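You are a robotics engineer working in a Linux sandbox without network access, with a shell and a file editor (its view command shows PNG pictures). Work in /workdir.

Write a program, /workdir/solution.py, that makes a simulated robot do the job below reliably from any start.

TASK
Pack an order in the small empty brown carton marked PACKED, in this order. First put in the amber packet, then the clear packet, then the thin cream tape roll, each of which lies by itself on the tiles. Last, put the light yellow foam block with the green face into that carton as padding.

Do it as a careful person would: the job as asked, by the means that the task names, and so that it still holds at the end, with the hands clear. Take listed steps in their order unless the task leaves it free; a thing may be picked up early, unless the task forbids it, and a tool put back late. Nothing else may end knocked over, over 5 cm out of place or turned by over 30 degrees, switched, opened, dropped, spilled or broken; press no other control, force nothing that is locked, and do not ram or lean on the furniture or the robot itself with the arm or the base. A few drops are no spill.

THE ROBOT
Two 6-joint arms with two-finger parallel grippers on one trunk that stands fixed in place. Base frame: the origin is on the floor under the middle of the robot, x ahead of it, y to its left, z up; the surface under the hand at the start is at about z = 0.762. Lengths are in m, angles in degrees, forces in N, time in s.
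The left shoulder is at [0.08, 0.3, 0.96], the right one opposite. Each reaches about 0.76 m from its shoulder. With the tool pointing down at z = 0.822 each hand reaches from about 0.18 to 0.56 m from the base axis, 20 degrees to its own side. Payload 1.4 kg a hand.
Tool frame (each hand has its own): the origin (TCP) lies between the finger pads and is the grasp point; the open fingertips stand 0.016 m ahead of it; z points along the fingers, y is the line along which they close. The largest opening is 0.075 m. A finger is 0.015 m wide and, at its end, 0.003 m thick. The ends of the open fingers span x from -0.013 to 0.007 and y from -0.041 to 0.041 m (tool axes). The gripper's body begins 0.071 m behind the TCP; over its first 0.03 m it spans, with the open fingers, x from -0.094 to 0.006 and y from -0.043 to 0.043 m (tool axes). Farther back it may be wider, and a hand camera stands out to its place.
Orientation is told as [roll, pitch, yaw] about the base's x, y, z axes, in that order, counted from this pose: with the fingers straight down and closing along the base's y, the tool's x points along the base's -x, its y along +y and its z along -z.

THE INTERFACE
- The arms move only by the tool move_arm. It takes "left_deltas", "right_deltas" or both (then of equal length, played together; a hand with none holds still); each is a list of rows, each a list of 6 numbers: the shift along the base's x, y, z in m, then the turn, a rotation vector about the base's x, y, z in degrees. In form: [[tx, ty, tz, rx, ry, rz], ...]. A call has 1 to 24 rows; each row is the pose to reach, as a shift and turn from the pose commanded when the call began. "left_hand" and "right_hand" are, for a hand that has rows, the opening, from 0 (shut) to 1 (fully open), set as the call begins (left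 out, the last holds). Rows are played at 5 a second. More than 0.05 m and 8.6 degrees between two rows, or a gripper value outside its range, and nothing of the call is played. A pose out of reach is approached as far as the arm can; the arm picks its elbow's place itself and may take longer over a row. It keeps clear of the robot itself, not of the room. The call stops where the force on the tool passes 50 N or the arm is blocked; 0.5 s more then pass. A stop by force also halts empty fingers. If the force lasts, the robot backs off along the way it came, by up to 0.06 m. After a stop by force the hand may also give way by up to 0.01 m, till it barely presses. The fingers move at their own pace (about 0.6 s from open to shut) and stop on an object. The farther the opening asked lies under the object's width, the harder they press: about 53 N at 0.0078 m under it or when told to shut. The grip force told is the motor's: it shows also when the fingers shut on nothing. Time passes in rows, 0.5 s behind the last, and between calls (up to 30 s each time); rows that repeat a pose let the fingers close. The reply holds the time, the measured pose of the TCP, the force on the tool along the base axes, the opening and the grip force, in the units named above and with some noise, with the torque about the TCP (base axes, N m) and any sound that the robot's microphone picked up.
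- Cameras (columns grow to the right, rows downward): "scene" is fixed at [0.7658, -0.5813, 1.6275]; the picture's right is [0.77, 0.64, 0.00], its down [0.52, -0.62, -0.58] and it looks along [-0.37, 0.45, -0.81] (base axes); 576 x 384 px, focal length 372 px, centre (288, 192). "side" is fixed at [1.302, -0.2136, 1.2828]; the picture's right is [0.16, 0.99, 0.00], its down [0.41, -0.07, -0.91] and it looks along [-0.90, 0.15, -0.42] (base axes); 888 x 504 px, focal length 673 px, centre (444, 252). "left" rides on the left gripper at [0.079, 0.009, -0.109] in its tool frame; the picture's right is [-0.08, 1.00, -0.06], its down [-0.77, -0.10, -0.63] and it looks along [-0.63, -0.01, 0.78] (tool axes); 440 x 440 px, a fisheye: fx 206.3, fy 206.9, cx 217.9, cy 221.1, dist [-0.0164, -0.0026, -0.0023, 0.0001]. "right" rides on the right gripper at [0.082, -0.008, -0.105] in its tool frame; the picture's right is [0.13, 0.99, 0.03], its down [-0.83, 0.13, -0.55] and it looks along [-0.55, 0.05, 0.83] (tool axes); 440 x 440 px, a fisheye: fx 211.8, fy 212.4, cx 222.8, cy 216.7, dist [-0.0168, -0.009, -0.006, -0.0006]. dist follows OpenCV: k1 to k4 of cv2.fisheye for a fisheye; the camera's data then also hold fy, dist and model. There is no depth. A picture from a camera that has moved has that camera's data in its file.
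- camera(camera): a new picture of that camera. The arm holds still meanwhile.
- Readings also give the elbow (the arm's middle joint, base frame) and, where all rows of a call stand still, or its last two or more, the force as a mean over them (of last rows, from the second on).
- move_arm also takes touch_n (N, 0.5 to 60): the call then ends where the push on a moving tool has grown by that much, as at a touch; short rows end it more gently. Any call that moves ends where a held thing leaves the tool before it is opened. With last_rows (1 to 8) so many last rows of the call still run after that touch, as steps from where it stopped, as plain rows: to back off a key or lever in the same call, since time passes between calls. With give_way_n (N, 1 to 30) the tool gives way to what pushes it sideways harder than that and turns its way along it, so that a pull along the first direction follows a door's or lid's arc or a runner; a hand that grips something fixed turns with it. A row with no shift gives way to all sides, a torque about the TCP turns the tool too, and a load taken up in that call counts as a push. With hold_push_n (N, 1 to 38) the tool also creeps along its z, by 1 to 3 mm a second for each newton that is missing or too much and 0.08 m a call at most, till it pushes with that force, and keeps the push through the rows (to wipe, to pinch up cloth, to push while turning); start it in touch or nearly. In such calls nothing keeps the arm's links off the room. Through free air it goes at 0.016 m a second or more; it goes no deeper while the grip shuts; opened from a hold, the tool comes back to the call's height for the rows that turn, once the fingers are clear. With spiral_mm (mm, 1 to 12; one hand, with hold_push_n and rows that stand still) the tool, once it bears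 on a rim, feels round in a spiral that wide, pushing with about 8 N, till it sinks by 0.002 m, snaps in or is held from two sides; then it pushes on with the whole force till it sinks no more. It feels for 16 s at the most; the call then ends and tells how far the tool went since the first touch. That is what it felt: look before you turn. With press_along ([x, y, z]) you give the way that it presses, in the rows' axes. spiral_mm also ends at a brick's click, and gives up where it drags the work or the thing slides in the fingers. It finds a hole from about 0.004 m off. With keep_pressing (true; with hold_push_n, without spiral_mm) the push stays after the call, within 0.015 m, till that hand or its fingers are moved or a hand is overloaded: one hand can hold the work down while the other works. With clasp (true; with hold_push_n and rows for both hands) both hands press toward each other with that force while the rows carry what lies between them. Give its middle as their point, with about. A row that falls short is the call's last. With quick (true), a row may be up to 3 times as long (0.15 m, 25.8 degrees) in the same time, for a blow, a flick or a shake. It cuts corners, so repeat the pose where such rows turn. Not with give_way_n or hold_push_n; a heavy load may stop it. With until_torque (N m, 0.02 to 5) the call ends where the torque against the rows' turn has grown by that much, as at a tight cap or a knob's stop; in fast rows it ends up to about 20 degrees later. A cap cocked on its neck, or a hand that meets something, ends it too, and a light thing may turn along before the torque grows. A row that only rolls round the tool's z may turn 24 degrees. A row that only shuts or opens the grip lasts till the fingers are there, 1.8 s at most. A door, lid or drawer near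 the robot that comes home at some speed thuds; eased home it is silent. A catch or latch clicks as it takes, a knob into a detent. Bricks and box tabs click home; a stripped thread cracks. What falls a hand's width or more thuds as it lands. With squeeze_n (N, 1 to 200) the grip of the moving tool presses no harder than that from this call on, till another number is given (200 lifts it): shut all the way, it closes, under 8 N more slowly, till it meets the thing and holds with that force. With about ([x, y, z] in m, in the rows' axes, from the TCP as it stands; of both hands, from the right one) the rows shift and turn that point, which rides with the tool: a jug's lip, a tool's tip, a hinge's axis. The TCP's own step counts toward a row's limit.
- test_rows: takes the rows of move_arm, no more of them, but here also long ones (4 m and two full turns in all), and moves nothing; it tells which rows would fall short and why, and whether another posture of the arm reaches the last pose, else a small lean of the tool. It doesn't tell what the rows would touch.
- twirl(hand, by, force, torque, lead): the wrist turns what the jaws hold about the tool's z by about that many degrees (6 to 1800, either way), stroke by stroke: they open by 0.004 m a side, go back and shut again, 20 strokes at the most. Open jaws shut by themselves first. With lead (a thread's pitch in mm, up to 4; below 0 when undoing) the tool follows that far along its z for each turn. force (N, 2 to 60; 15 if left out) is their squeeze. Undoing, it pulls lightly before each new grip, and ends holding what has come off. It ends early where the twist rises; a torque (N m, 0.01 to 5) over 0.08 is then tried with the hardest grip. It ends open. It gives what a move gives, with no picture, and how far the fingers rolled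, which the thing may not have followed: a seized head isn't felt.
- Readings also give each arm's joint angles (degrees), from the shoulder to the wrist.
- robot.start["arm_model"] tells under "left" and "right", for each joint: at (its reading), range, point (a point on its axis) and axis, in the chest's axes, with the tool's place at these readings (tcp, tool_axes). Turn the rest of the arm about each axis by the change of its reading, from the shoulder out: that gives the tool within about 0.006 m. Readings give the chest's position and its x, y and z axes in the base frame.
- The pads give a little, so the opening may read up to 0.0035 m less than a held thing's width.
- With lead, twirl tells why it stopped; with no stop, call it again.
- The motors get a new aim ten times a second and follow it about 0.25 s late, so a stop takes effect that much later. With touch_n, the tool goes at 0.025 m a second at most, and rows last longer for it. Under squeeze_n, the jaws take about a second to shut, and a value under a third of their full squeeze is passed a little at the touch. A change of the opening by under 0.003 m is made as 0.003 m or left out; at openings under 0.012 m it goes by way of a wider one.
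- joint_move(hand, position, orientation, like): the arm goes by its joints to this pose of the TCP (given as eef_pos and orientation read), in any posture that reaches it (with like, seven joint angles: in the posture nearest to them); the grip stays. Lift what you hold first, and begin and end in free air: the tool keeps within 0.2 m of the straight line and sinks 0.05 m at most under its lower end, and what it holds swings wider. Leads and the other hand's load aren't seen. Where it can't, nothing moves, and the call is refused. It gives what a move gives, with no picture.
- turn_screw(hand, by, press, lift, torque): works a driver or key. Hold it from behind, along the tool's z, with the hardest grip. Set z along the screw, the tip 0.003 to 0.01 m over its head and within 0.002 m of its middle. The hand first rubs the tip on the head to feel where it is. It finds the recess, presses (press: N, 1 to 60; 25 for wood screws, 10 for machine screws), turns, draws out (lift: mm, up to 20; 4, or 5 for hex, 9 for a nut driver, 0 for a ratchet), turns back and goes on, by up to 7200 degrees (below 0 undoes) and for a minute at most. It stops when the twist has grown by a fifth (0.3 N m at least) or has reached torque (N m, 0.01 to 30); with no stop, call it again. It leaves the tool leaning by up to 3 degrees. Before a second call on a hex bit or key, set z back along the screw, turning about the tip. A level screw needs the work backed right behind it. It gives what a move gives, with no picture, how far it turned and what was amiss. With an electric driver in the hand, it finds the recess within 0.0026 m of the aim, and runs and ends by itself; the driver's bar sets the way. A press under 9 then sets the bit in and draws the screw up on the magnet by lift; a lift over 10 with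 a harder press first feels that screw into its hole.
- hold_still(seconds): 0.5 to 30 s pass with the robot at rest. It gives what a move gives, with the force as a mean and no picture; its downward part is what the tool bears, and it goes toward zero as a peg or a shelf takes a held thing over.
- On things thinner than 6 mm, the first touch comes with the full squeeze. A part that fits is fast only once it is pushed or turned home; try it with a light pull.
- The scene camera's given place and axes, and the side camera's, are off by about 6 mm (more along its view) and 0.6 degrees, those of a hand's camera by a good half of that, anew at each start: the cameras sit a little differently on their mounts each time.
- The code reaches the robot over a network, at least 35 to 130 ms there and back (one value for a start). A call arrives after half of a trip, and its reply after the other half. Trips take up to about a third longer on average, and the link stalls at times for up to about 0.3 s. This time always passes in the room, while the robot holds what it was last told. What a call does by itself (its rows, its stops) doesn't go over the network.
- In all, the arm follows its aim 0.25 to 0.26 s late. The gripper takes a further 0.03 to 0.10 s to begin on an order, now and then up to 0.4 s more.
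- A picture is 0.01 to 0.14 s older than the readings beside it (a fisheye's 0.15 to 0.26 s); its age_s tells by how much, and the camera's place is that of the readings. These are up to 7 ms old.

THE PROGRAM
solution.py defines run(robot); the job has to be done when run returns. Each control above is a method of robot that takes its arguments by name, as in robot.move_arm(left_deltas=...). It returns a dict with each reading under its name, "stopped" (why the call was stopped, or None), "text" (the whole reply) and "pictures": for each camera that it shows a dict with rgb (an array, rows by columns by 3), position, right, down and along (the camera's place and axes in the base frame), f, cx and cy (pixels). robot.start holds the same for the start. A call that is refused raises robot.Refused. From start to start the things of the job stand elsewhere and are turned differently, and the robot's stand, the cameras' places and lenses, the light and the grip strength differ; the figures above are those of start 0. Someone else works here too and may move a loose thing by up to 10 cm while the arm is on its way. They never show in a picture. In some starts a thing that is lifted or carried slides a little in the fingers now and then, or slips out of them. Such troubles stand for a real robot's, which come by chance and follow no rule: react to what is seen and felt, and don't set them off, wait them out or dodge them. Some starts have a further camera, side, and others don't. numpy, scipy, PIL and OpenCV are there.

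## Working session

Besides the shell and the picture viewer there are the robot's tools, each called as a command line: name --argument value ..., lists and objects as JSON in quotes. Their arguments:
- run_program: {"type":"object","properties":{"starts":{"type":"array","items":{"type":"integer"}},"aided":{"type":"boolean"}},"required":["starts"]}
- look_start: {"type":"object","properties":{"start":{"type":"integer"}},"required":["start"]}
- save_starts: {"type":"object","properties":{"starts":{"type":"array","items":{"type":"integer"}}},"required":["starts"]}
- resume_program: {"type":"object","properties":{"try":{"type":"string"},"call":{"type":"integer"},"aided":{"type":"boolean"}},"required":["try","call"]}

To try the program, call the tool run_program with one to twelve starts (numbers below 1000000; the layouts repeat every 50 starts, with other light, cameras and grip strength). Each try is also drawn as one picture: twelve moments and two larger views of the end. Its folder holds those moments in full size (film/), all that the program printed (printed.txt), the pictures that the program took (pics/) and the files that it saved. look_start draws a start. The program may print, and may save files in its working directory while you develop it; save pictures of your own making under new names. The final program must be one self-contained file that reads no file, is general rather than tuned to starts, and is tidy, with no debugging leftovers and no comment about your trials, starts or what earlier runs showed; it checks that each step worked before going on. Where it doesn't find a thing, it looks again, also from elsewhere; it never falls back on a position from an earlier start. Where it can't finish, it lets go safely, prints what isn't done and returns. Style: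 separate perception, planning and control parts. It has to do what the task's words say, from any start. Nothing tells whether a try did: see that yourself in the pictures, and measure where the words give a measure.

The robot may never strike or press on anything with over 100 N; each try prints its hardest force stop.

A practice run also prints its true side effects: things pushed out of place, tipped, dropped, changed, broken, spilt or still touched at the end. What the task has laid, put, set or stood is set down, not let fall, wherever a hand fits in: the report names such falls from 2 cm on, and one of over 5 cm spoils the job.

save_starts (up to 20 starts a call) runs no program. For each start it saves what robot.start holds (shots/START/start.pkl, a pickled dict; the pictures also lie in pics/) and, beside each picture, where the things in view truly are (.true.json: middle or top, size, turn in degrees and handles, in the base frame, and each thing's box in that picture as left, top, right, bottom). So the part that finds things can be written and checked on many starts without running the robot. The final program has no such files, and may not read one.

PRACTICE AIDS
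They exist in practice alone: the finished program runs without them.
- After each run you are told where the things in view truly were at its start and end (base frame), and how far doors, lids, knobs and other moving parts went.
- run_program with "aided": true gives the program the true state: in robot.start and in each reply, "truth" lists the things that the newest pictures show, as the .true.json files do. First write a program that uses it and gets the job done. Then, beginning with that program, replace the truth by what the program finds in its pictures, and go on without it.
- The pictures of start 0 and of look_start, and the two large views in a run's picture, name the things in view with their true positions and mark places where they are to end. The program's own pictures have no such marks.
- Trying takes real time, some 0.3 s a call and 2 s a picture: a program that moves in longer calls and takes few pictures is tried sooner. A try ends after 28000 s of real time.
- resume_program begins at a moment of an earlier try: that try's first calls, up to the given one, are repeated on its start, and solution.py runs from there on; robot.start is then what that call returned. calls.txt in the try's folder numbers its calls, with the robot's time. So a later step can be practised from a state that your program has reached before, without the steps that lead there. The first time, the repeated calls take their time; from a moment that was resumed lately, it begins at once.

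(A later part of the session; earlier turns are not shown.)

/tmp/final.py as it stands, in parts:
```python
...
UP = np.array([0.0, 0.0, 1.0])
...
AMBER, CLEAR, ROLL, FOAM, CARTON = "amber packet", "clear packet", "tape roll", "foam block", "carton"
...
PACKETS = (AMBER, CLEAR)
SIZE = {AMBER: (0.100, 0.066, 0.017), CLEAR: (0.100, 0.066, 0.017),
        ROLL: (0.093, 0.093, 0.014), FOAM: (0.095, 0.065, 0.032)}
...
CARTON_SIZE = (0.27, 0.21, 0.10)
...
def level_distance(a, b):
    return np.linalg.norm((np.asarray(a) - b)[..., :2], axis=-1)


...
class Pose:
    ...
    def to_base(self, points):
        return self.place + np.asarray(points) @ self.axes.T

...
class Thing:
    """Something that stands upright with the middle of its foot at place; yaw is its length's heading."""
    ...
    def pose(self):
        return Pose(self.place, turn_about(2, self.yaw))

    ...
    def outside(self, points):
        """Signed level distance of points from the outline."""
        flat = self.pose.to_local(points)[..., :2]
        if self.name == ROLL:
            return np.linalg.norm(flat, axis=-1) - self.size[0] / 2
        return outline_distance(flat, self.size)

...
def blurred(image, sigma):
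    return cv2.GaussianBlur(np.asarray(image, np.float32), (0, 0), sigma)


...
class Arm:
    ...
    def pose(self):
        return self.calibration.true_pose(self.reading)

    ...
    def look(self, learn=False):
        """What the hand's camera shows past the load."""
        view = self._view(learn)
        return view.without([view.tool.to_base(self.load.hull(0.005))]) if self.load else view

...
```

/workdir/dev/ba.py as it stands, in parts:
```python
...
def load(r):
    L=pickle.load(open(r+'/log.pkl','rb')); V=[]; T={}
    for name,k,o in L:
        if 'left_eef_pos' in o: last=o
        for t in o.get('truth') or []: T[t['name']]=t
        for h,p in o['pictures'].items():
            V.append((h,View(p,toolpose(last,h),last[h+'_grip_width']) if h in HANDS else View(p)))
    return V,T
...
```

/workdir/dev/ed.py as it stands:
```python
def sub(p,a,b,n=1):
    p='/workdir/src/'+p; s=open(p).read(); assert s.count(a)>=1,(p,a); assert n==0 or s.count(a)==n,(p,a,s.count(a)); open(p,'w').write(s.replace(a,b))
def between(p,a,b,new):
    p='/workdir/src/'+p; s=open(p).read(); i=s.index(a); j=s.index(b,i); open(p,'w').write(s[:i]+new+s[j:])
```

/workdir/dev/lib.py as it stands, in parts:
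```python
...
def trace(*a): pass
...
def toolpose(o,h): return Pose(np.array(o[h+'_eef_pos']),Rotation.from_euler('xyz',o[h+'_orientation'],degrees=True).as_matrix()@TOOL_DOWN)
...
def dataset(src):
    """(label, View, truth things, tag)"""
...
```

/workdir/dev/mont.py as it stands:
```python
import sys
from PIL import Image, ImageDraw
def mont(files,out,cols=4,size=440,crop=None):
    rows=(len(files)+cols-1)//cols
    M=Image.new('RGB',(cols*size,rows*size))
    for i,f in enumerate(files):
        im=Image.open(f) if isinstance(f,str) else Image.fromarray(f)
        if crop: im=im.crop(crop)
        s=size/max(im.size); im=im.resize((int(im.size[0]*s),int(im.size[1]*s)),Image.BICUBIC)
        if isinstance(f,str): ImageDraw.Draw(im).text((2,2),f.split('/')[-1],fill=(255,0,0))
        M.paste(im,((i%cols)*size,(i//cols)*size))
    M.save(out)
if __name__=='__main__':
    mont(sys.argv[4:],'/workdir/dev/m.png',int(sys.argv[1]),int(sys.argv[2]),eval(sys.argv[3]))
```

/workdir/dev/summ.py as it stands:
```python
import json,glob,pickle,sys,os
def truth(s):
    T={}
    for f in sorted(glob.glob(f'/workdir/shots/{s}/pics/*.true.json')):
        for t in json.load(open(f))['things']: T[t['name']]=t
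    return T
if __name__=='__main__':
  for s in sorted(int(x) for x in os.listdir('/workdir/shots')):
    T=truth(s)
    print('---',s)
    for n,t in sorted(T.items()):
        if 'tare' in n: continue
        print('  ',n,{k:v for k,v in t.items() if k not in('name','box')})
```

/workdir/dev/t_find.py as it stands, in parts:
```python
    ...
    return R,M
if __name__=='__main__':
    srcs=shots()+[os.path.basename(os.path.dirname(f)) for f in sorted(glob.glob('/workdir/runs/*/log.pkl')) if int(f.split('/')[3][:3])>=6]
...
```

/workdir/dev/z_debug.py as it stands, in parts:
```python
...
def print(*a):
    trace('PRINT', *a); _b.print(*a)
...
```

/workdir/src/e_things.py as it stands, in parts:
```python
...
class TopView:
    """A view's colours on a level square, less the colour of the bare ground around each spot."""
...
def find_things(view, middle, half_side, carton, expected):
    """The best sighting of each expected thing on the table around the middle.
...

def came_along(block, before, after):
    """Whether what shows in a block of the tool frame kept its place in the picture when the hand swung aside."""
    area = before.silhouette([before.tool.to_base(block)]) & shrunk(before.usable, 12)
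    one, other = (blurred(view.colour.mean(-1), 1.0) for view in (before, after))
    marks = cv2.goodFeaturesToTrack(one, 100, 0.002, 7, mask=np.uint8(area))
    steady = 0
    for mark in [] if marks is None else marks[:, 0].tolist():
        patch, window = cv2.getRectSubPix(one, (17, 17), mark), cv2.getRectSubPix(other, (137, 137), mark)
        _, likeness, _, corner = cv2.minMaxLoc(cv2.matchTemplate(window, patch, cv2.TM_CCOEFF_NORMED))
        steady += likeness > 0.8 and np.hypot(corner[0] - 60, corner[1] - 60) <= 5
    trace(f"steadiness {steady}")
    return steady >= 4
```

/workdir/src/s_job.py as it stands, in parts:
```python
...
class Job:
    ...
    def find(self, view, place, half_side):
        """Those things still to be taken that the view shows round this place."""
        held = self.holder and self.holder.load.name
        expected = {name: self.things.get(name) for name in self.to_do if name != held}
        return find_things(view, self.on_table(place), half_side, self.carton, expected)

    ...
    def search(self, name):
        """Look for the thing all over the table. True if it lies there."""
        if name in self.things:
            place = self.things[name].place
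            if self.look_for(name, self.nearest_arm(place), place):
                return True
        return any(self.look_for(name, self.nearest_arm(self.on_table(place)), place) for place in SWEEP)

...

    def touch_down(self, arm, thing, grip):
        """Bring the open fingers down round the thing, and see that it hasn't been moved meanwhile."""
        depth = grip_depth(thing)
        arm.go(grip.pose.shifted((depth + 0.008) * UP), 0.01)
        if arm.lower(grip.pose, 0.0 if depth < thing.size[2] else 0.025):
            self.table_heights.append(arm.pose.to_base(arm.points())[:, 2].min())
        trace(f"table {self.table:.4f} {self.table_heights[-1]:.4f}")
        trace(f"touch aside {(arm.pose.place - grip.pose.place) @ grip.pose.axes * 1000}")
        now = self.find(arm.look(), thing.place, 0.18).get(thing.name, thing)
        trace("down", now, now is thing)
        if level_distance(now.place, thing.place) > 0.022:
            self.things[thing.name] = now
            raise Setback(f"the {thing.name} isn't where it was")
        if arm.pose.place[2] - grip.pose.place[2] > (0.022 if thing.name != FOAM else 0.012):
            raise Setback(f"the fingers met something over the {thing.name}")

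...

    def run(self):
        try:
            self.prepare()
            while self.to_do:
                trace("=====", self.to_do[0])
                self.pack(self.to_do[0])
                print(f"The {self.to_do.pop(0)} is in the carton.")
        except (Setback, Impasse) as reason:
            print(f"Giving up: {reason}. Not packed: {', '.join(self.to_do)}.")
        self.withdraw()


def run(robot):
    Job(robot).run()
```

```bash
cd /workdir/dev; cat > t_cover.py <<'E'
from lib import *
import re
from multiprocessing import Pool
cv2.setNumThreads(1)
NM={'amber':AMBER,'clear':CLEAR}
def cover(view,thing,carton):
    top=TopView(view,thing.place+0.008*UP,0.18,[carton])
    def f(th):
        foot=th.outside(top.points)<-0.006
        seen=foot&top.seen
        return seen.sum()/foot.sum(), (blurred(top.yellow,1.2)[seen]>0.25*thing.tint).mean() if seen.any() else np.nan
    return [f(replace(thing,place=thing.pose.to_base(s))) for s in ([0,0,0],[0,.03,0],[0,-.03,0],[.04,0,0],[-.04,0,0])]
def work(r):
    lines=open(f'/workdir/runs/{r}/out.txt').read().splitlines(); D={int(re.search(r'(\d+)$',n)[1]):v for n,v,T,tag in dataset(r) if 'aim' in tag or 'touch_down' in tag}
    out=[]
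    for l in lines:
        m=re.search(r'<carto (\S+) (\S+) (\S+) y(\S+) s([\d.]+)',l)
        if m and float(m[5])>.65: C=Thing(CARTON,np.array([float(m[i]) for i in (1,2,3)]),float(m[4]),CARTON_SIZE)
        m=re.match(r'\[(\d+) \d+\] aim <(\w+) +(\S+) (\S+) (\S+) y(\S+)',l)
        if m: A=m
        m=re.match(r'\[(\d+) \d+\] down <(amber|clear)',l)
        if m:
            name=NM[m[2]]; t=Thing(name,np.array([float(A[i]) for i in (3,4,5)]),float(A[6]),SIZE[name])
            t=find_things(D[int(A[1])],t.place,.18,C,{name:t}).get(name)
            if t: out.append((r,int(m[1]),m[2],l.split()[-1],round(float(t.tint),2),cover(D[int(m[1])],t,C)))
    return out
if __name__=='__main__':
    R=sum(Pool(2).map(work,[os.path.basename(f) for f in sorted(glob.glob('/workdir/runs/01[5-9]*'))],1),[])
    pickle.dump(R,open('cover.pkl','wb'))
    for r in sorted(R,key=lambda r:r[5][0][1])[:25]: print(*r[:5],' '.join('%.2f/%.2f'%c for c in r[5]))
    X=np.array([[c[1] for c in r[5]] for r in R]); np.set_printoptions(precision=2); print(np.nanpercentile(X,(0,5,25,50,75,95,100),axis=0))
E
time python3 t_cover.py
```

```text
019_start113 65 clear False 0.14 1.00/0.16 0.71/0.05 0.78/0.40 1.00/0.07 1.00/0.10
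019_start103 73 clear True 0.11 1.00/0.16 0.75/0.08 0.80/0.31 1.00/0.30 1.00/0.10
019_start114 75 clear False 0.11 1.00/0.60 0.74/0.34 0.79/0.69 1.00/0.43 1.00/0.36
018_start51 74 clear False 0.12 1.00/0.67 0.75/0.49 0.76/0.66 1.00/0.44 1.00/0.42
016_start9 72 amber False 0.28 1.00/0.67 0.76/0.46 0.76/0.34 1.00/0.43 0.81/0.41
017_start58 98 clear False 0.08 1.00/0.70 0.82/0.41 0.73/0.44 0.91/0.42 1.00/0.41
017_start55 66 amber False 0.34 1.00/0.71 0.77/0.40 0.75/0.45 0.90/0.49 1.00/0.40
017_start61 63 amber False 0.34 1.00/0.72 0.80/0.44 0.86/0.33 0.89/0.44 0.70/0.63
018_start55 66 amber False 0.32 1.00/0.72 0.76/0.39 0.76/0.48 0.89/0.49 1.00/0.39
018_start57 71 amber False 0.33 1.00/0.74 0.75/0.52 0.76/0.38 1.00/0.53 0.99/0.46
017_start54 78 clear False 0.1 1.00/0.74 0.75/0.47 0.76/0.43 1.00/0.44 0.81/0.50
016_start19 72 amber False 0.43 1.00/0.75 0.74/0.51 0.74/0.44 1.00/0.41 1.00/0.46
015_start7 66 amber True 0.34 1.00/0.75 0.76/0.43 0.75/0.47 0.84/0.51 1.00/0.43
019_start109 79 amber False 0.38 1.00/0.76 0.75/0.46 0.75/0.49 0.71/0.66 1.00/0.42
017_start55 100 amber False 0.34 1.00/0.76 0.78/0.44 0.80/0.51 1.00/0.52 0.72/0.67
019_start100 68 amber True 0.33 1.00/0.76 0.78/0.47 0.77/0.39 1.00/0.47 1.00/0.69
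015_start10 67 amber False 0.37 1.00/0.77 0.75/0.48 0.75/0.45 1.00/0.42 1.00/0.48
015_start9 65 amber False 0.26 1.00/0.79 0.78/0.51 0.76/0.44 1.00/0.48 0.95/0.46
015_start14 78 clear False 0.13 1.00/0.79 0.74/0.47 0.74/0.66 1.00/0.53 1.00/0.45
018_start56 68 amber False 0.4 1.00/0.82 0.71/0.57 0.75/0.47 1.00/0.50 1.00/0.55
018_start60 65 amber False 0.33 1.00/0.83 0.77/0.51 0.79/0.47 1.00/0.52 1.00/0.53
016_start52 73 amber True 0.28 1.00/0.84 0.76/0.50 0.73/0.56 1.00/0.55 1.00/0.56
019_start102 65 amber True 0.33 1.00/0.84 0.78/0.57 0.77/0.49 1.00/0.60 1.00/0.58
017_start61 134 clear True 0.12 0.98/0.86 0.83/0.45 0.56/0.91 0.98/0.47 0.99/0.52
018_start51 33 amber False 0.46 0.97/0.86 0.71/0.61 0.88/0.64 0.87/0.58 0.82/0.58
[[0.16 0.05 0.31 0.07 0.1 ]
 [0.69 0.41 0.4  0.43 0.41]
 [0.86 0.6  0.63 0.56 0.55]
 [0.96 0.7  0.67 0.59 0.57]
 [0.98 0.74 0.69 0.69 0.61]
 [1.   0.78 0.73 0.8  0.69]
 [1.   0.81 0.91 0.84 0.71]]
real	1m19.099s
user	2m27.477s
sys	0m3.851s
```

```bash
cd /workdir; python3 - <<'E'
import sys
sys.path.insert(0,'dev')
from ed import *
sub('e_things.py','''def came_along(block, before, after):''','''def has_left(packet, view, carton):
    """Whether the packet's tint is gone from much of its place; this shows also where the fingers hide its outline."""
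    top = TopView(view, packet.place + 0.008 * UP, 0.18, [carton])
    foot = top.seen & (packet.outside(top.points) < -0.006)
    return np.sum(blurred(top.yellow, 1.2)[foot] > packet.tint / 4) < 0.55 * foot.sum()


def came_along(block, before, after):''')
sub('s_job.py','''        now = self.find(arm.look(), thing.place, 0.18).get(thing.name, thing)
        trace("down", now, now is thing)
        if level_distance(now.place, thing.place) > 0.022:
''','''        view = arm.look()
        now = self.find(view, thing.place, 0.18).get(thing.name, thing)
        gone = now is thing and thing.name in PACKETS and has_left(thing, view, self.carton)
        trace("down", now, now is thing)
        if gone or level_distance(now.place, thing.place) > 0.022:
''')
E
cat > dev/t_rel.py <<'E'
from lib import *
import re
rows=[]
for f in sorted(glob.glob('/workdir/runs/%s*/log.pkl'%sys.argv[1])):
    L=pickle.load(open(f,'rb'))
    for i,(n,k,o) in enumerate(L):
        st=k.get('stack',[])
        if n=='move_arm' and 'let_go' in st and 'wipe_fingers' not in st:
            h='left' if 'left_deltas' in k else 'right'; P=toolpose(o,h); Q=toolpose(L[i+1][2],h)
            rows.append((L[i+2][2].get(h+'_grip_width'),f.split('/')[3],i,h,'w %.4f'%L[i-1][2].get(h+'_grip_width',0),'lean %.0f'%np.degrees(np.arccos(-P.axes[2,2]*.999999)),'ytilt %.0f'%np.degrees(np.arcsin(P.axes[2,1])),(Q.place-P.place)@P.axes*1000))
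for r in sorted(rows,key=lambda r:-r[0])[:14]: print(*r)
print(len(rows))
for r in rows:
    if r[1] in('015_start14','018_start64','019_start114'): print(*r)
E
cd dev; python3 t_rel.py '01[5689]'
```

```text
0.0751 015_start7 222 right w 0.0000 lean 16 ytilt -11 [-1.  -1.1  0.4]
0.075 015_start12 184 right w 0.0000 lean 26 ytilt -7 [ 0.5 -0.3  0.1]
0.075 015_start14 187 right w 0.0000 lean 43 ytilt -1 [-0.1  0.  -0.9]
0.075 015_start8 185 right w 0.0000 lean 22 ytilt -2 [-0.5  0.3 -0.8]
0.075 015_start9 216 right w 0.0000 lean 12 ytilt -2 [ 0.2 -0.2 -1. ]
0.0747 015_start10 226 right w 0.0000 lean 2 ytilt -2 [ 0. -1. -2.]
0.0747 015_start11 182 right w 0.0000 lean 52 ytilt -2 [ 2.2 -0.2 -0.2]
0.0746 015_start13 183 right w 0.0000 lean 26 ytilt 5 [ 0.1 -0.3 -0.2]
0.0456 015_start7 41 left w 0.0000 lean 33 ytilt 8 [-0.1 -0.6 -0.7]
0.0452 015_start7 83 right w 0.0000 lean 4 ytilt -4 [-0.3 -0.2 -4.5]
0.0451 015_start9 41 left w 0.0000 lean 26 ytilt 4 [ 1.5  3.  -0.7]
0.045 015_start13 41 left w 0.0000 lean 26 ytilt -11 [-2.7 -1.5 -1.6]
0.045 015_start13 87 left w 0.0000 lean 26 ytilt -11 [-0.   0.2  1.4]
0.045 015_start9 130 right w 0.0000 lean 31 ytilt 5 [ 1.3  1.4 -0.3]
184
0.0449 015_start14 42 left w 0.0000 lean 47 ytilt 27 [-0.3  0.3  0.6]
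0.0 015_start14 43 left w 0.0039 lean 47 ytilt 27 [-24.1  19.2 -26.1]
0.0445 015_start14 95 left w 0.0000 lean 49 ytilt 10 [ 0.  -0.3  0.1]
0.0 015_start14 96 left w 0.0045 lean 49 ytilt 10 [-28.4   8.1 -24.8]
0.03 015_start14 141 right w 0.0000 lean 37 ytilt -18 [-0.2  0.  -0.2]
0.0 015_start14 142 right w 0.0099 lean 37 ytilt -18 [-12.6  -8.3 -22.9]
0.075 015_start14 187 right w 0.0000 lean 43 ytilt -1 [-0.1  0.  -0.9]
0.0007 015_start14 188 right w 0.0482 lean 43 ytilt -1 [-17.7  -0.8 -26.4]
0.0 018_start64 40 left w 0.0043 lean 49 ytilt 28 [-20.8  17.7 -24.8]
0.0 018_start64 83 left w 0.0052 lean 49 ytilt 28 [-23.4  19.1 -28.2]
0.0 018_start64 132 right w 0.0072 lean 43 ytilt 8 [-21.    5.6 -25.2]
0.0 018_start64 171 right w 0.0534 lean 36 ytilt -9 [-22.5  -6.  -34.6]
0.0011 019_start114 40 left w 0.0053 lean 49 ytilt 18 [-23.8  11.2 -27.8]
0.0 019_start114 88 left w 0.0048 lean 50 ytilt 10 [-26.3   5.6 -24.7]
0.0 019_start114 134 right w 0.0101 lean 41 ytilt -1 [-20.7   0.8 -27.9]
0.0 019_start114 173 right w 0.0535 lean 35 ytilt -1 [-21.6  -0.4 -32.6]
```

```bash
cd /workdir; python3 - <<'E'
import sys
sys.path.insert(0,'dev')
from ed import *
sub('s_job.py','''    def run(self):
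        try:''','''    def run(self):
        """Pack the things in their order; whatever ends the work, leave the hands empty and clear."""
        try:''')
sub('s_job.py','except (Setback, Impasse) as reason:','except Exception as reason:')
E
python3 dev/final.py; python3 -c "
import importlib.util as u
s=u.spec_from_file_location('solution','solution.py'); m=u.module_from_spec(s); import sys; sys.modules['solution']=m; s.loader.exec_module(m); print('ok', m.run)"; grep -n '#' solution.py | grep -v '# ====' | cut -c1-140; grep -n 'print(' solution.py; rm -rf __pycache__; cp solution.py old/final_v1.py
```

```text
unused attributes set()
1759 lines False
ok <function run at 0x7feddfc5f240>
16:# Geometry and sizes
158:# ---- The arm's kinematics. Its angles: azimuth, shoulder, elbow, wrist pitch, wrist side, roll ----
226:# Perception
344:# ---- The tile joints as a spirit level and compass ----
410:# ---- What an arm's readings are off by ----
491:# ---- Blocks, found by their outline in a map of their colour ----
619:# ---- The things on the table, found in a view from above ----
825:# ---- What has changed from one view to the next ----
858:# Planning
861:# ---- Room for the hand ----
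931:# ---- Paths, each as the TCP's places and the tool's axes ----
980:# ---- Poses to look from ----
997:# ---- Grips ----
1056:# ---- Set-downs ----
1160:# ---- Which arm takes a thing, and how ----
1196:# Control
1397:# The job
1440:    # ---- Moving ----
1461:    # ---- Looking ----
1546:    # ---- Taking a thing ----
1635:    # ---- Setting it down ----
1688:    # ---- The whole ----
1720:                print(f"Trying again: {setback}.")
1741:                print(f"Trying again: {setback}.")
1742:        print("The hands aren't clear.")
1750:                print(f"The {self.to_do.pop(0)} is in the carton.")
1752:            print(f"Giving up: {reason}. Not packed: {', '.join(self.to_do)}.")
```

run_program --starts '[20,21,22,23,24,25,26,27,28,29,30,31]'

```text
start 20: the program ran to its end; ended at 430 s after 250 calls; force stops 0; side effects: none; picture: runs/020_start20/film.png
truly, at the start (base frame, m): amber tab packet middle [0.535, 0.081, 0.777], turned -91.0 degrees; dispatch carton middle [0.562, -0.263, 0.818], turned -21.0 degrees; clear tab packet middle [0.365, 0.068, 0.777], turned -81.0 degrees; spare tape roll middle [0.335, -0.103, 0.775], turned -96.0 degrees; sponge middle [0.335, -0.242, 0.784]; white counting dish middle [0.261, -0.6, 0.784], turned -124.0 degrees; kitchen scale middle [0.506, -0.636, 0.776], turned -65.0 degrees; kitchen scale tare button middle [0.451, -0.723, 0.786], slid to -0.0 (shut 0.0, open 0.002)
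truly, at the end (base frame, m): amber tab packet middle [0.588, -0.246, 0.776]; dispatch carton middle [0.564, -0.266, 0.818], turned -21.0 degrees; clear tab packet middle [0.556, -0.256, 0.78]; spare tape roll middle [0.593, -0.276, 0.787], turned 32.0 degrees; sponge middle [0.61, -0.267, 0.809], turned -9.0 degrees; white counting dish middle [0.261, -0.6, 0.784], turned -124.0 degrees; kitchen scale middle [0.506, -0.636, 0.776], turned -65.0 degrees
truly, parts that move: kitchen scale tare button slides from 0 (shut) to 2 (open) mm: -0 at the start, -0 to -0 on the way, -0 at the end; carton flap turns from 0 (shut) to 80 (open) degrees: -0.1 at the start, -0.1 to -0.1 on the way, -0.1 at the end; right goods cupboard door turns from 0 (shut) to 100 (open) degrees: 0 at the start, 0 to 0 on the way, 0 at the end
Trying again: the amber packet doesn't show under the hand.
Trying again: the amber packet isn't where it was.
The amber packet is in the carton.
The clear packet is in the carton.
The tape roll is in the carton.
The foam block is in the carton.

start 21: the program ran to its end; ended at 312 s after 181 calls; force stops 0; side effects: spare tape roll was let fall 2 cm into its place; picture: runs/020_start21/film.png
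truly, at the start (base frame, m): amber tab packet middle [0.518, 0.27, 0.766], turned -95.0 degrees; dispatch carton middle [0.659, 0.002, 0.808], turned 162.0 degrees; clear tab packet middle [0.346, 0.212, 0.766], turned -85.0 degrees; spare tape roll middle [0.36, 0.047, 0.765], turned -87.0 degrees; sponge middle [0.406, -0.24, 0.774]; white counting dish middle [0.358, -0.372, 0.773], turned -79.0 degrees; kitchen scale tare button middle [0.551, -0.416, 0.775], slid to -0.0 (shut 0.0, open 0.002); kitchen scale middle [0.631, -0.342, 0.766], turned -79.0 degrees; carton flap middle [0.784, 0.298, 0.76], turned to -0.1 degrees (shut 0.0, open 80.0); yellow magnet release bar middle [0.709, -0.58, 0.851], slid to -0.0 (shut 0.0, open 0.032); hand magnet middle [0.709, -0.58, 0.837], turned -107.0 degrees
truly, at the end (base frame, m): amber tab packet middle [0.696, 0.027, 0.77]; dispatch carton middle [0.656, 0.004, 0.808], turned 162.0 degrees; clear tab packet middle [0.67, 0.031, 0.776]; spare tape roll middle [0.583, -0.003, 0.769], turned -8.0 degrees; sponge middle [0.62, 0.032, 0.797], turned -11.0 degrees; white counting dish middle [0.358, -0.372, 0.773], turned -79.0 degrees; kitchen scale tare button middle [0.551, -0.416, 0.775], slid to -0.0 (shut 0.0, open 0.002); kitchen scale middle [0.631, -0.342, 0.766], turned -79.0 degrees; yellow magnet release bar middle [0.709, -0.58, 0.851], slid to -0.0 (shut 0.0, open 0.032)
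truly, parts that move: kitchen scale tare button slides from 0 (shut) to 2 (open) mm: -0 at the start, -0 to -0 on the way, -0 at the end; carton flap turns from 0 (shut) to 80 (open) degrees: -0.1 at the start, -0.1 to -0.1 on the way, -0.1 at the end; yellow magnet release bar slides from 0 (shut) to 32 (open) mm: -0 at the start, -0 to -0 on the way, -0 at the end; right goods cupboard door turns from 0 (shut) to 100 (open) degrees: 0 at the start, 0 to 0 on the way, 0 at the end; top right drawer slides from 0 (shut) to 380 (open) mm: 0 at the start, 0 to 0 on the way, 0 at the end
The amber packet is in the carton.
The clear packet is in the carton.
The tape roll is in the carton.
The foam block is in the carton.

start 22: the program ran to its end; ended at 353 s after 202 calls; force stops 0; side effects: none; picture: runs/020_start22/film.png
truly, at the start (base frame, m): amber tab packet middle [0.562, 0.148, 0.778], turned -82.0 degrees; dispatch carton middle [0.557, -0.126, 0.82], turned -111.0 degrees; clear tab packet middle [0.4, 0.108, 0.778], turned -107.0 degrees; spare tape roll middle [0.378, -0.053, 0.777], turned -111.0 degrees; sponge middle [0.349, -0.292, 0.786]; white counting dish middle [0.392, -0.487, 0.785], turned -56.0 degrees; kitchen scale middle [0.611, -0.478, 0.779], turned -39.0 degrees; kitchen scale tare button middle [0.599, -0.579, 0.789], slid to -0.0 (shut 0.0, open 0.002)
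truly, at the end (base frame, m): amber tab packet middle [0.581, -0.15, 0.78]; dispatch carton middle [0.553, -0.125, 0.82], turned -111.0 degrees; clear tab packet middle [0.589, -0.081, 0.785]; spare tape roll middle [0.507, -0.171, 0.783], turned 124.0 degrees; sponge middle [0.521, -0.157, 0.807], turned 155.0 degrees; white counting dish middle [0.392, -0.487, 0.785], turned -56.0 degrees; kitchen scale middle [0.611, -0.478, 0.779], turned -39.0 degrees; yellow magnet release bar middle [0.629, -0.688, 0.861], slid to -0.0 (shut 0.0, open 0.032)
truly, parts that move: kitchen scale tare button slides from 0 (shut) to 2 (open) mm: -0 at the start, -0 to -0 on the way, -0 at the end; yellow magnet release bar slides from 0 (shut) to 32 (open) mm: -0 at the start, -0 to -0 on the way, -0 at the end; carton flap turns from 0 (shut) to 80 (open) degrees: -0.1 at the start, -0.1 to -0.1 on the way, -0.1 at the end
Trying again: the amber packet isn't where it was.
The amber packet is in the carton.
The clear packet is in the carton.
The tape roll is in the carton.
The foam block is in the carton.

start 23: the program ran to its end; ended at 356 s after 205 calls; force stops 0; side effects: none; picture: runs/020_start23/film.png
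truly, at the start (base frame, m): amber tab packet middle [0.473, 0.192, 0.765], turned -80.0 degrees; dispatch carton middle [0.584, -0.136, 0.806], turned 83.0 degrees; clear tab packet middle [0.326, 0.153, 0.765], turned -103.0 degrees; spare tape roll middle [0.325, -0.024, 0.763], turned -84.0 degrees; sponge middle [0.287, -0.197, 0.772]; white counting dish middle [0.433, -0.451, 0.772], turned -129.0 degrees; kitchen scale tare button middle [0.554, -0.495, 0.775], slid to -0.0 (shut 0.0, open 0.002); kitchen scale middle [0.64, -0.434, 0.765], turned -83.0 degrees; carton flap middle [0.749, 0.244, 0.758], turned to -0.1 degrees (shut 0.0, open 80.0)
truly, at the end (base frame, m): amber tab packet middle [0.597, -0.108, 0.764]; dispatch carton middle [0.585, -0.136, 0.806], turned 83.0 degrees; clear tab packet middle [0.572, -0.112, 0.767]; spare tape roll middle [0.596, -0.11, 0.776], turned 79.0 degrees; sponge middle [0.589, -0.107, 0.799]; white counting dish middle [0.433, -0.451, 0.772], turned -129.0 degrees; kitchen scale tare button middle [0.554, -0.495, 0.775], slid to -0.0 (shut 0.0, open 0.002); kitchen scale middle [0.64, -0.434, 0.765], turned -83.0 degrees
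truly, parts that move: kitchen scale tare button slides from 0 (shut) to 2 (open) mm: -0 at the start, -0 to -0 on the way, -0 at the end; carton flap turns from 0 (shut) to 80 (open) degrees: -0.1 at the start, -0.1 to -0.1 on the way, -0.1 at the end; right goods cupboard door turns from 0 (shut) to 100 (open) degrees: 0 at the start, 0 to 0 on the way, 0 at the end
Trying again: the amber packet isn't where it was.
Trying again: the amber packet isn't where it was.
The amber packet is in the carton.
The clear packet is in the carton.
The tape roll is in the carton.
The foam block is in the carton.

start 24: the program ran to its end; ended at 404 s after 231 calls; force stops 0; side effects: none; picture: runs/020_start24/film.png
truly, at the start (base frame, m): amber tab packet middle [0.525, 0.166, 0.762], turned -98.0 degrees; dispatch carton middle [0.596, -0.164, 0.804], turned 167.0 degrees; clear tab packet middle [0.358, 0.123, 0.762], turned -115.0 degrees; spare tape roll middle [0.329, -0.04, 0.761], turned -111.0 degrees; sponge middle [0.307, -0.144, 0.77]; white counting dish middle [0.323, -0.455, 0.77], turned -147.0 degrees; kitchen scale middle [0.557, -0.541, 0.763], turned -94.0 degrees; kitchen scale tare button middle [0.471, -0.592, 0.774], slid to -0.0 (shut 0.0, open 0.002); steel tab middle [0.745, -0.45, 0.758], turned -109.0 degrees; steel tab middle [0.748, -0.484, 0.758], turned -105.0 degrees; blue tub middle [0.768, -0.483, 0.781], turned -85.0 degrees; steel tab middle [0.751, -0.518, 0.758], turned -53.0 degrees; carton flap middle [0.792, 0.137, 0.756], turned to -0.1 degrees (shut 0.0, open 80.0)
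truly, at the end (base frame, m): amber tab packet middle [0.536, -0.126, 0.763]; dispatch carton middle [0.596, -0.164, 0.804], turned 167.0 degrees; clear tab packet middle [0.65, -0.198, 0.765]; spare tape roll middle [0.547, -0.118, 0.773], turned 100.0 degrees; sponge middle [0.551, -0.177, 0.787], turned -95.0 degrees; white counting dish middle [0.323, -0.455, 0.77], turned -147.0 degrees; kitchen scale tare button middle [0.471, -0.592, 0.774], slid to -0.0 (shut 0.0, open 0.002); kitchen scale middle [0.557, -0.541, 0.763], turned -94.0 degrees; yellow magnet release bar middle [0.528, -0.736, 0.848], slid to -0.0 (shut 0.0, open 0.032); hand magnet middle [0.529, -0.736, 0.833], turned -133.0 degrees
truly, parts that move: kitchen scale tare button slides from 0 (shut) to 2 (open) mm: -0 at the start, -0 to -0 on the way, -0 at the end; carton flap turns from 0 (shut) to 80 (open) degrees: -0.1 at the start, -0.1 to -0.1 on the way, -0.1 at the end; yellow magnet release bar slides from 0 (shut) to 32 (open) mm: -0 at the start, -0 to -0 on the way, -0 at the end; right goods cupboard door turns from 0 (shut) to 100 (open) degrees: 8.8 at the start, 8.8 to 8.8 on the way, 8.8 at the end
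The amber packet is in the carton.
The clear packet is in the carton.
The tape roll is in the carton.
The foam block is in the carton.

start 25: the program ran to its end; ended at 323 s after 176 calls; force stops 0; side effects: none; picture: runs/020_start25/film.png
truly, at the start (base frame, m): amber tab packet middle [0.506, 0.169, 0.764], turned -101.0 degrees; dispatch carton middle [0.581, -0.067, 0.805], turned 91.0 degrees; clear tab packet middle [0.334, 0.127, 0.764], turned -99.0 degrees; spare tape roll middle [0.317, -0.05, 0.762], turned -77.0 degrees; sponge middle [0.304, -0.176, 0.772]; white counting dish middle [0.375, -0.452, 0.771], turned -84.0 degrees; kitchen scale tare button middle [0.523, -0.49, 0.776], slid to -0.0 (shut 0.0, open 0.002); kitchen scale middle [0.618, -0.455, 0.765], turned -101.0 degrees; carton flap middle [0.767, 0.172, 0.757], turned to -0.1 degrees (shut 0.0, open 80.0); yellow magnet release bar middle [0.612, -0.68, 0.848], slid to -0.0 (shut 0.0, open 0.032); hand magnet middle [0.612, -0.68, 0.833], turned -75.0 degrees
truly, at the end (base frame, m): amber tab packet middle [0.611, -0.106, 0.764]; dispatch carton middle [0.575, -0.067, 0.805], turned 91.0 degrees; clear tab packet middle [0.569, -0.119, 0.764]; spare tape roll middle [0.579, -0.13, 0.774], turned 47.0 degrees; sponge middle [0.544, -0.103, 0.793]; white counting dish middle [0.375, -0.452, 0.771], turned -84.0 degrees; kitchen scale tare button middle [0.523, -0.49, 0.776], slid to -0.0 (shut 0.0, open 0.002); kitchen scale middle [0.618, -0.455, 0.765], turned -101.0 degrees; yellow magnet release bar middle [0.612, -0.68, 0.848], slid to -0.0 (shut 0.0, open 0.032); hand magnet middle [0.612, -0.68, 0.833], turned -75.0 degrees
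truly, parts that move: kitchen scale tare button slides from 0 (shut) to 2 (open) mm: -0 at the start, -0 to -0 on the way, -0 at the end; carton flap turns from 0 (shut) to 80 (open) degrees: -0.1 at the start, -0.1 to -0.1 on the way, -0.1 at the end; yellow magnet release bar slides from 0 (shut) to 32 (open) mm: -0 at the start, -0 to -0 on the way, -0 at the end; right goods cupboard door turns from 0 (shut) to 100 (open) degrees: 0 at the start, 0 to 0 on the way, 0 at the end
The amber packet is in the carton.
The clear packet is in the carton.
The tape roll is in the carton.
The foam block is in the carton.

start 26: the program ran to its end; ended at 343 s after 192 calls; force stops 0; side effects: none; picture: runs/020_start26/film.png
truly, at the start (base frame, m): amber tab packet middle [0.51, 0.17, 0.777], turned -89.0 degrees; dispatch carton middle [0.53, -0.072, 0.818], turned -112.0 degrees; clear tab packet middle [0.347, 0.129, 0.777], turned -79.0 degrees; spare tape roll middle [0.31, -0.043, 0.775], turned -113.0 degrees; sponge middle [0.385, -0.267, 0.785]; kitchen scale middle [0.55, -0.452, 0.777], turned -52.0 degrees; white counting dish middle [0.315, -0.525, 0.784], turned -112.0 degrees; kitchen scale tare button middle [0.518, -0.544, 0.787], slid to -0.0 (shut 0.0, open 0.002); yellow magnet release bar middle [0.55, -0.68, 0.862], slid to -0.0 (shut 0.0, open 0.032); hand magnet middle [0.55, -0.68, 0.847], turned -39.0 degrees; carton flap middle [0.769, 0.155, 0.771], turned to -0.1 degrees (shut 0.0, open 80.0); steel tab middle [0.748, -0.526, 0.773], turned -145.0 degrees; blue tub middle [0.764, -0.538, 0.796], turned -125.0 degrees
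truly, at the end (base frame, m): amber tab packet middle [0.52, -0.104, 0.778]; dispatch carton middle [0.53, -0.072, 0.818], turned -112.0 degrees; clear tab packet middle [0.532, -0.019, 0.778]; spare tape roll middle [0.551, -0.033, 0.788], turned -134.0 degrees; sponge middle [0.507, -0.117, 0.802], turned 54.0 degrees; white counting dish middle [0.315, -0.525, 0.784], turned -112.0 degrees; kitchen scale middle [0.55, -0.452, 0.777], turned -52.0 degrees; yellow magnet release bar middle [0.55, -0.68, 0.862], slid to -0.0 (shut 0.0, open 0.032); hand magnet middle [0.55, -0.68, 0.847], turned -39.0 degrees
truly, parts that move: kitchen scale tare button slides from 0 (shut) to 2 (open) mm: -0 at the start, -0 to -0 on the way, -0 at the end; yellow magnet release bar slides from 0 (shut) to 32 (open) mm: -0 at the start, -0 to -0 on the way, -0 at the end; carton flap turns from 0 (shut) to 80 (open) degrees: -0.1 at the start, -0.1 to -0.1 on the way, -0.1 at the end
The amber packet is in the carton.
The clear packet is in the carton.
The tape roll is in the carton.
The foam block is in the carton.

start 27: the program ran to its end; ended at 393 s after 235 calls; force stops 0; side effects: none; picture: runs/020_start27/film.png
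truly, at the start (base frame, m): amber tab packet middle [0.536, 0.133, 0.766], turned -83.0 degrees; dispatch carton middle [0.518, -0.248, 0.808], turned 67.0 degrees; clear tab packet middle [0.36, 0.089, 0.766], turned -85.0 degrees; spare tape roll middle [0.34, -0.072, 0.765], turned -86.0 degrees; sponge middle [0.29, -0.2, 0.774]; kitchen scale tare button middle [0.44, -0.544, 0.776], slid to -0.0 (shut 0.0, open 0.002); white counting dish middle [0.295, -0.555, 0.774], turned -88.0 degrees; kitchen scale middle [0.542, -0.551, 0.766], turned -129.0 degrees; carton flap middle [0.795, 0.133, 0.76], turned to -0.1 degrees (shut 0.0, open 80.0)
truly, at the end (base frame, m): amber tab packet middle [0.515, -0.21, 0.766]; dispatch carton middle [0.518, -0.248, 0.808], turned 67.0 degrees; clear tab packet middle [0.504, -0.231, 0.77]; spare tape roll middle [0.514, -0.227, 0.776], turned 129.0 degrees; sponge middle [0.499, -0.242, 0.799], turned -20.0 degrees; white counting dish middle [0.295, -0.555, 0.774], turned -88.0 degrees; kitchen scale tare button middle [0.44, -0.544, 0.776], slid to -0.0 (shut 0.0, open 0.002); kitchen scale middle [0.542, -0.551, 0.766], turned -129.0 degrees
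truly, parts that move: kitchen scale tare button slides from 0 (shut) to 2 (open) mm: -0 at the start, -0 to -0 on the way, -0 at the end; carton flap turns from 0 (shut) to 80 (open) degrees: -0.1 at the start, -0.1 to -0.1 on the way, -0.1 at the end; yellow magnet release bar slides from 0 (shut) to 32 (open) mm: -0 at the start, -0 to -0 on the way, -0 at the end; right goods cupboard door turns from 0 (shut) to 100 (open) degrees: 0 at the start, 0 to 0 on the way, 0 at the end
The amber packet is in the carton.
Trying again: the clear packet isn't where it was.
The clear packet is in the carton.
The tape roll is in the carton.
The foam block is in the carton.

start 28: the program ran to its end; ended at 384 s after 228 calls; force stops 0; side effects: none; picture: runs/020_start28/film.png
truly, at the start (base frame, m): amber tab packet middle [0.498, 0.149, 0.763], turned -75.0 degrees; dispatch carton middle [0.6, -0.171, 0.805], turned 160.0 degrees; clear tab packet middle [0.345, 0.101, 0.763], turned -71.0 degrees; spare tape roll middle [0.335, -0.046, 0.762], turned -106.0 degrees; sponge middle [0.311, -0.259, 0.771]; white counting dish middle [0.312, -0.461, 0.771], turned -36.0 degrees; kitchen scale middle [0.546, -0.48, 0.763], turned -64.0 degrees; kitchen scale tare button middle [0.497, -0.565, 0.773], slid to -0.0 (shut 0.0, open 0.002); carton flap middle [0.765, 0.18, 0.757], turned to -0.1 degrees (shut 0.0, open 80.0)
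truly, at the end (base frame, m): amber tab packet middle [0.581, -0.203, 0.763]; dispatch carton middle [0.6, -0.171, 0.805], turned 160.0 degrees; clear tab packet middle [0.551, -0.2, 0.766]; spare tape roll middle [0.583, -0.196, 0.774], turned -171.0 degrees; sponge middle [0.557, -0.148, 0.793], turned 135.0 degrees; white counting dish middle [0.312, -0.461, 0.771], turned -36.0 degrees; kitchen scale tare button middle [0.497, -0.565, 0.773], slid to -0.0 (shut 0.0, open 0.002); kitchen scale middle [0.546, -0.48, 0.763], turned -64.0 degrees
truly, parts that move: kitchen scale tare button slides from 0 (shut) to 2 (open) mm: -0 at the start, -0 to -0 on the way, -0 at the end; carton flap turns from 0 (shut) to 80 (open) degrees: -0.1 at the start, -0.1 to -0.1 on the way, -0.1 at the end; right goods cupboard door turns from 0 (shut) to 100 (open) degrees: 0 at the start, 0 to 0 on the way, 0 at the end
Trying again: the amber packet isn't where it was.
The amber packet is in the carton.
The clear packet is in the carton.
The tape roll is in the carton.
The foam block is in the carton.

start 29: the program ran to its end; ended at 323 s after 188 calls; force stops 0; side effects: none; picture: runs/020_start29/film.png
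truly, at the start (base frame, m): amber tab packet middle [0.496, 0.178, 0.766], turned -76.0 degrees; dispatch carton middle [0.55, -0.142, 0.807], turned -45.0 degrees; clear tab packet middle [0.33, 0.165, 0.766], turned -97.0 degrees; spare tape roll middle [0.298, -0.008, 0.764], turned -84.0 degrees; sponge middle [0.279, -0.162, 0.774]; kitchen scale tare button middle [0.395, -0.444, 0.777], slid to -0.0 (shut 0.0, open 0.002); kitchen scale middle [0.494, -0.466, 0.766], turned -135.0 degrees; white counting dish middle [0.263, -0.462, 0.774], turned -142.0 degrees; carton flap middle [0.759, 0.188, 0.759], turned to -0.1 degrees (shut 0.0, open 80.0); blue tub middle [0.784, -0.491, 0.785], turned -90.0 degrees
truly, at the end (base frame, m): amber tab packet middle [0.495, -0.126, 0.768]; dispatch carton middle [0.55, -0.142, 0.807], turned -45.0 degrees; clear tab packet middle [0.596, -0.173, 0.766]; spare tape roll middle [0.6, -0.169, 0.774], turned 68.0 degrees; sponge middle [0.553, -0.138, 0.794], turned 128.0 degrees; white counting dish middle [0.263, -0.462, 0.774], turned -142.0 degrees; kitchen scale tare button middle [0.395, -0.444, 0.777], slid to -0.0 (shut 0.0, open 0.002); kitchen scale middle [0.494, -0.466, 0.766], turned -135.0 degrees
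truly, parts that move: kitchen scale tare button slides from 0 (shut) to 2 (open) mm: -0 at the start, -0 to -0 on the way, -0 at the end; carton flap turns from 0 (shut) to 80 (open) degrees: -0.1 at the start, -0.1 to -0.1 on the way, -0.1 at the end
The amber packet is in the carton.
The clear packet is in the carton.
The tape roll is in the carton.
The foam block is in the carton.

start 30: the program ran to its end; ended at 387 s after 215 calls; force stops 0; side effects: none; picture: runs/020_start30/film.png
truly, at the start (base frame, m): amber tab packet middle [0.49, 0.202, 0.762], turned -96.0 degrees; dispatch carton middle [0.603, -0.087, 0.803], turned 33.0 degrees; clear tab packet middle [0.339, 0.166, 0.762], turned -74.0 degrees; spare tape roll middle [0.329, -0.013, 0.76], turned -84.0 degrees; sponge middle [0.3, -0.143, 0.77]; white counting dish middle [0.317, -0.377, 0.769], turned -146.0 degrees; kitchen scale tare button middle [0.482, -0.4, 0.773], slid to -0.0 (shut 0.0, open 0.002); kitchen scale middle [0.578, -0.432, 0.762], turned -140.0 degrees; carton flap middle [0.76, 0.23, 0.755], turned to -0.1 degrees (shut 0.0, open 80.0); steel tab middle [0.792, -0.365, 0.758], turned -109.0 degrees; steel tab middle [0.795, -0.399, 0.758], turned -106.0 degrees; steel tab middle [0.797, -0.433, 0.758], turned -54.0 degrees; blue tub middle [0.815, -0.399, 0.781], turned -85.0 degrees
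truly, at the end (base frame, m): amber tab packet middle [0.54, -0.08, 0.763]; dispatch carton middle [0.603, -0.087, 0.803], turned 33.0 degrees; clear tab packet middle [0.557, -0.095, 0.769]; spare tape roll middle [0.553, -0.08, 0.779], turned -144.0 degrees; sponge middle [0.558, -0.1, 0.803], turned -145.0 degrees; white counting dish middle [0.317, -0.377, 0.769], turned -146.0 degrees; kitchen scale tare button middle [0.482, -0.4, 0.773], slid to -0.0 (shut 0.0, open 0.002); kitchen scale middle [0.578, -0.432, 0.762], turned -140.0 degrees
truly, parts that move: kitchen scale tare button slides from 0 (shut) to 2 (open) mm: -0 at the start, -0 to -0 on the way, -0 at the end; carton flap turns from 0 (shut) to 80 (open) degrees: -0.1 at the start, -0.1 to -0.1 on the way, -0.1 at the end
The amber packet is in the carton.
The clear packet is in the carton.
The tape roll is in the carton.
The foam block is in the carton.

start 31: the program ran to its end; ended at 304 s after 185 calls; force stops 0; side effects: none; picture: runs/020_start31/film.png
truly, at the start (base frame, m): amber tab packet middle [0.558, 0.245, 0.768], turned -88.0 degrees; dispatch carton middle [0.651, 0.013, 0.81], turned 108.0 degrees; clear tab packet middle [0.413, 0.187, 0.768], turned -75.0 degrees; spare tape roll middle [0.399, 0.024, 0.767], turned -99.0 degrees; sponge middle [0.358, -0.221, 0.776]; white counting dish middle [0.364, -0.452, 0.776], turned -48.0 degrees; kitchen scale tare button middle [0.544, -0.465, 0.778], slid to -0.0 (shut 0.0, open 0.002); kitchen scale middle [0.639, -0.43, 0.768], turned -101.0 degrees
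truly, at the end (base frame, m): amber tab packet middle [0.604, 0.048, 0.768]; dispatch carton middle [0.648, 0.016, 0.81], turned 108.0 degrees; clear tab packet middle [0.614, 0.066, 0.774]; spare tape roll middle [0.602, 0.063, 0.782], turned -30.0 degrees; sponge middle [0.636, 0.058, 0.808]; white counting dish middle [0.364, -0.452, 0.776], turned -48.0 degrees; kitchen scale tare button middle [0.544, -0.465, 0.778], slid to -0.0 (shut 0.0, open 0.002); kitchen scale middle [0.639, -0.43, 0.768], turned -101.0 degrees
truly, parts that move: kitchen scale tare button slides from 0 (shut) to 2 (open) mm: -0 at the start, -0 to -0 on the way, -0 at the end; carton flap turns from 0 (shut) to 80 (open) degrees: -0.1 at the start, -0.1 to -0.1 on the way, -0.1 at the end; right goods cupboard door turns from 0 (shut) to 100 (open) degrees: 16.9 at the start, 16.9 to 16.9 on the way, 16.9 at the end
The amber packet is in the carton.
The clear packet is in the carton.
The tape roll is in the carton.
The foam block is in the carton.
```

```bash
cd /workdir; ls runs/020_start21 runs/020_start21/film; ls runs/020_start21/pics | grep png | tr '\n' ' '; cat > dev/t_end.py <<'E'
import sys,glob,cv2,json,numpy as np
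tiles=[]
for r in sorted(glob.glob('/workdir/runs/%s_*'%sys.argv[1])):
    f=sorted(glob.glob(r+'/pics/*scene.png'))[-1]; im=cv2.imread(f)
    im=cv2.resize(im[70:370,110:500],None,fx=1.15,fy=1.15,interpolation=cv2.INTER_CUBIC); cv2.putText(im,r.split('_')[-1]+' '+f.split('/')[-1],(4,16),0,.5,(0,0,255),1,cv2.LINE_AA); tiles.append(im)
while len(tiles)%4: tiles.append(tiles[0]*0)
cv2.imwrite('/workdir/dev/m.png',np.vstack([np.hstack(tiles[i:i+4]) for i in range(0,len(tiles),4)]))
E
python3 dev/t_end.py 020
```

```text
runs/020_start21:
calls.txt
film
film.png
pics
printed.txt
solution.py

runs/020_start21/film:
00_0s.png
01_24s.png
02_49s.png
03_67s.png
04_95s.png
05_112s.png
06_136s.png
07_165s.png
08_210s.png
09_233s.png
10_274s.png
11_312s.png
000_left.png 000_right.png 000_scene.png 000_side.png 004_scene.png 005_side.png 006_left.png 007_right.png 010_right.png 014_left.png 017_left.png 019_left.png 020_scene.png 030_left.png 038_left.png 040_left.png 043_scene.png 057_left.png 060_left.png 064_scene.png 065_side.png 068_left.png 070_left.png 073_left.png 074_scene.png 083_left.png 091_left.png 093_scene.png 106_left.png 109_left.png 113_scene.png 114_side.png 118_right.png 120_right.png 122_right.png 123_scene.png 132_right.png 138_right.png 141_scene.png 158_right.png 161_right.png 164_scene.png 165_side.png 167_right.png 170_right.png 171_right.png 172_scene.png 179_right.png 186_right.png 188_right.png 190_scene.png 202_right.png 205_right.png 208_scene.png 209_side.png 
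```

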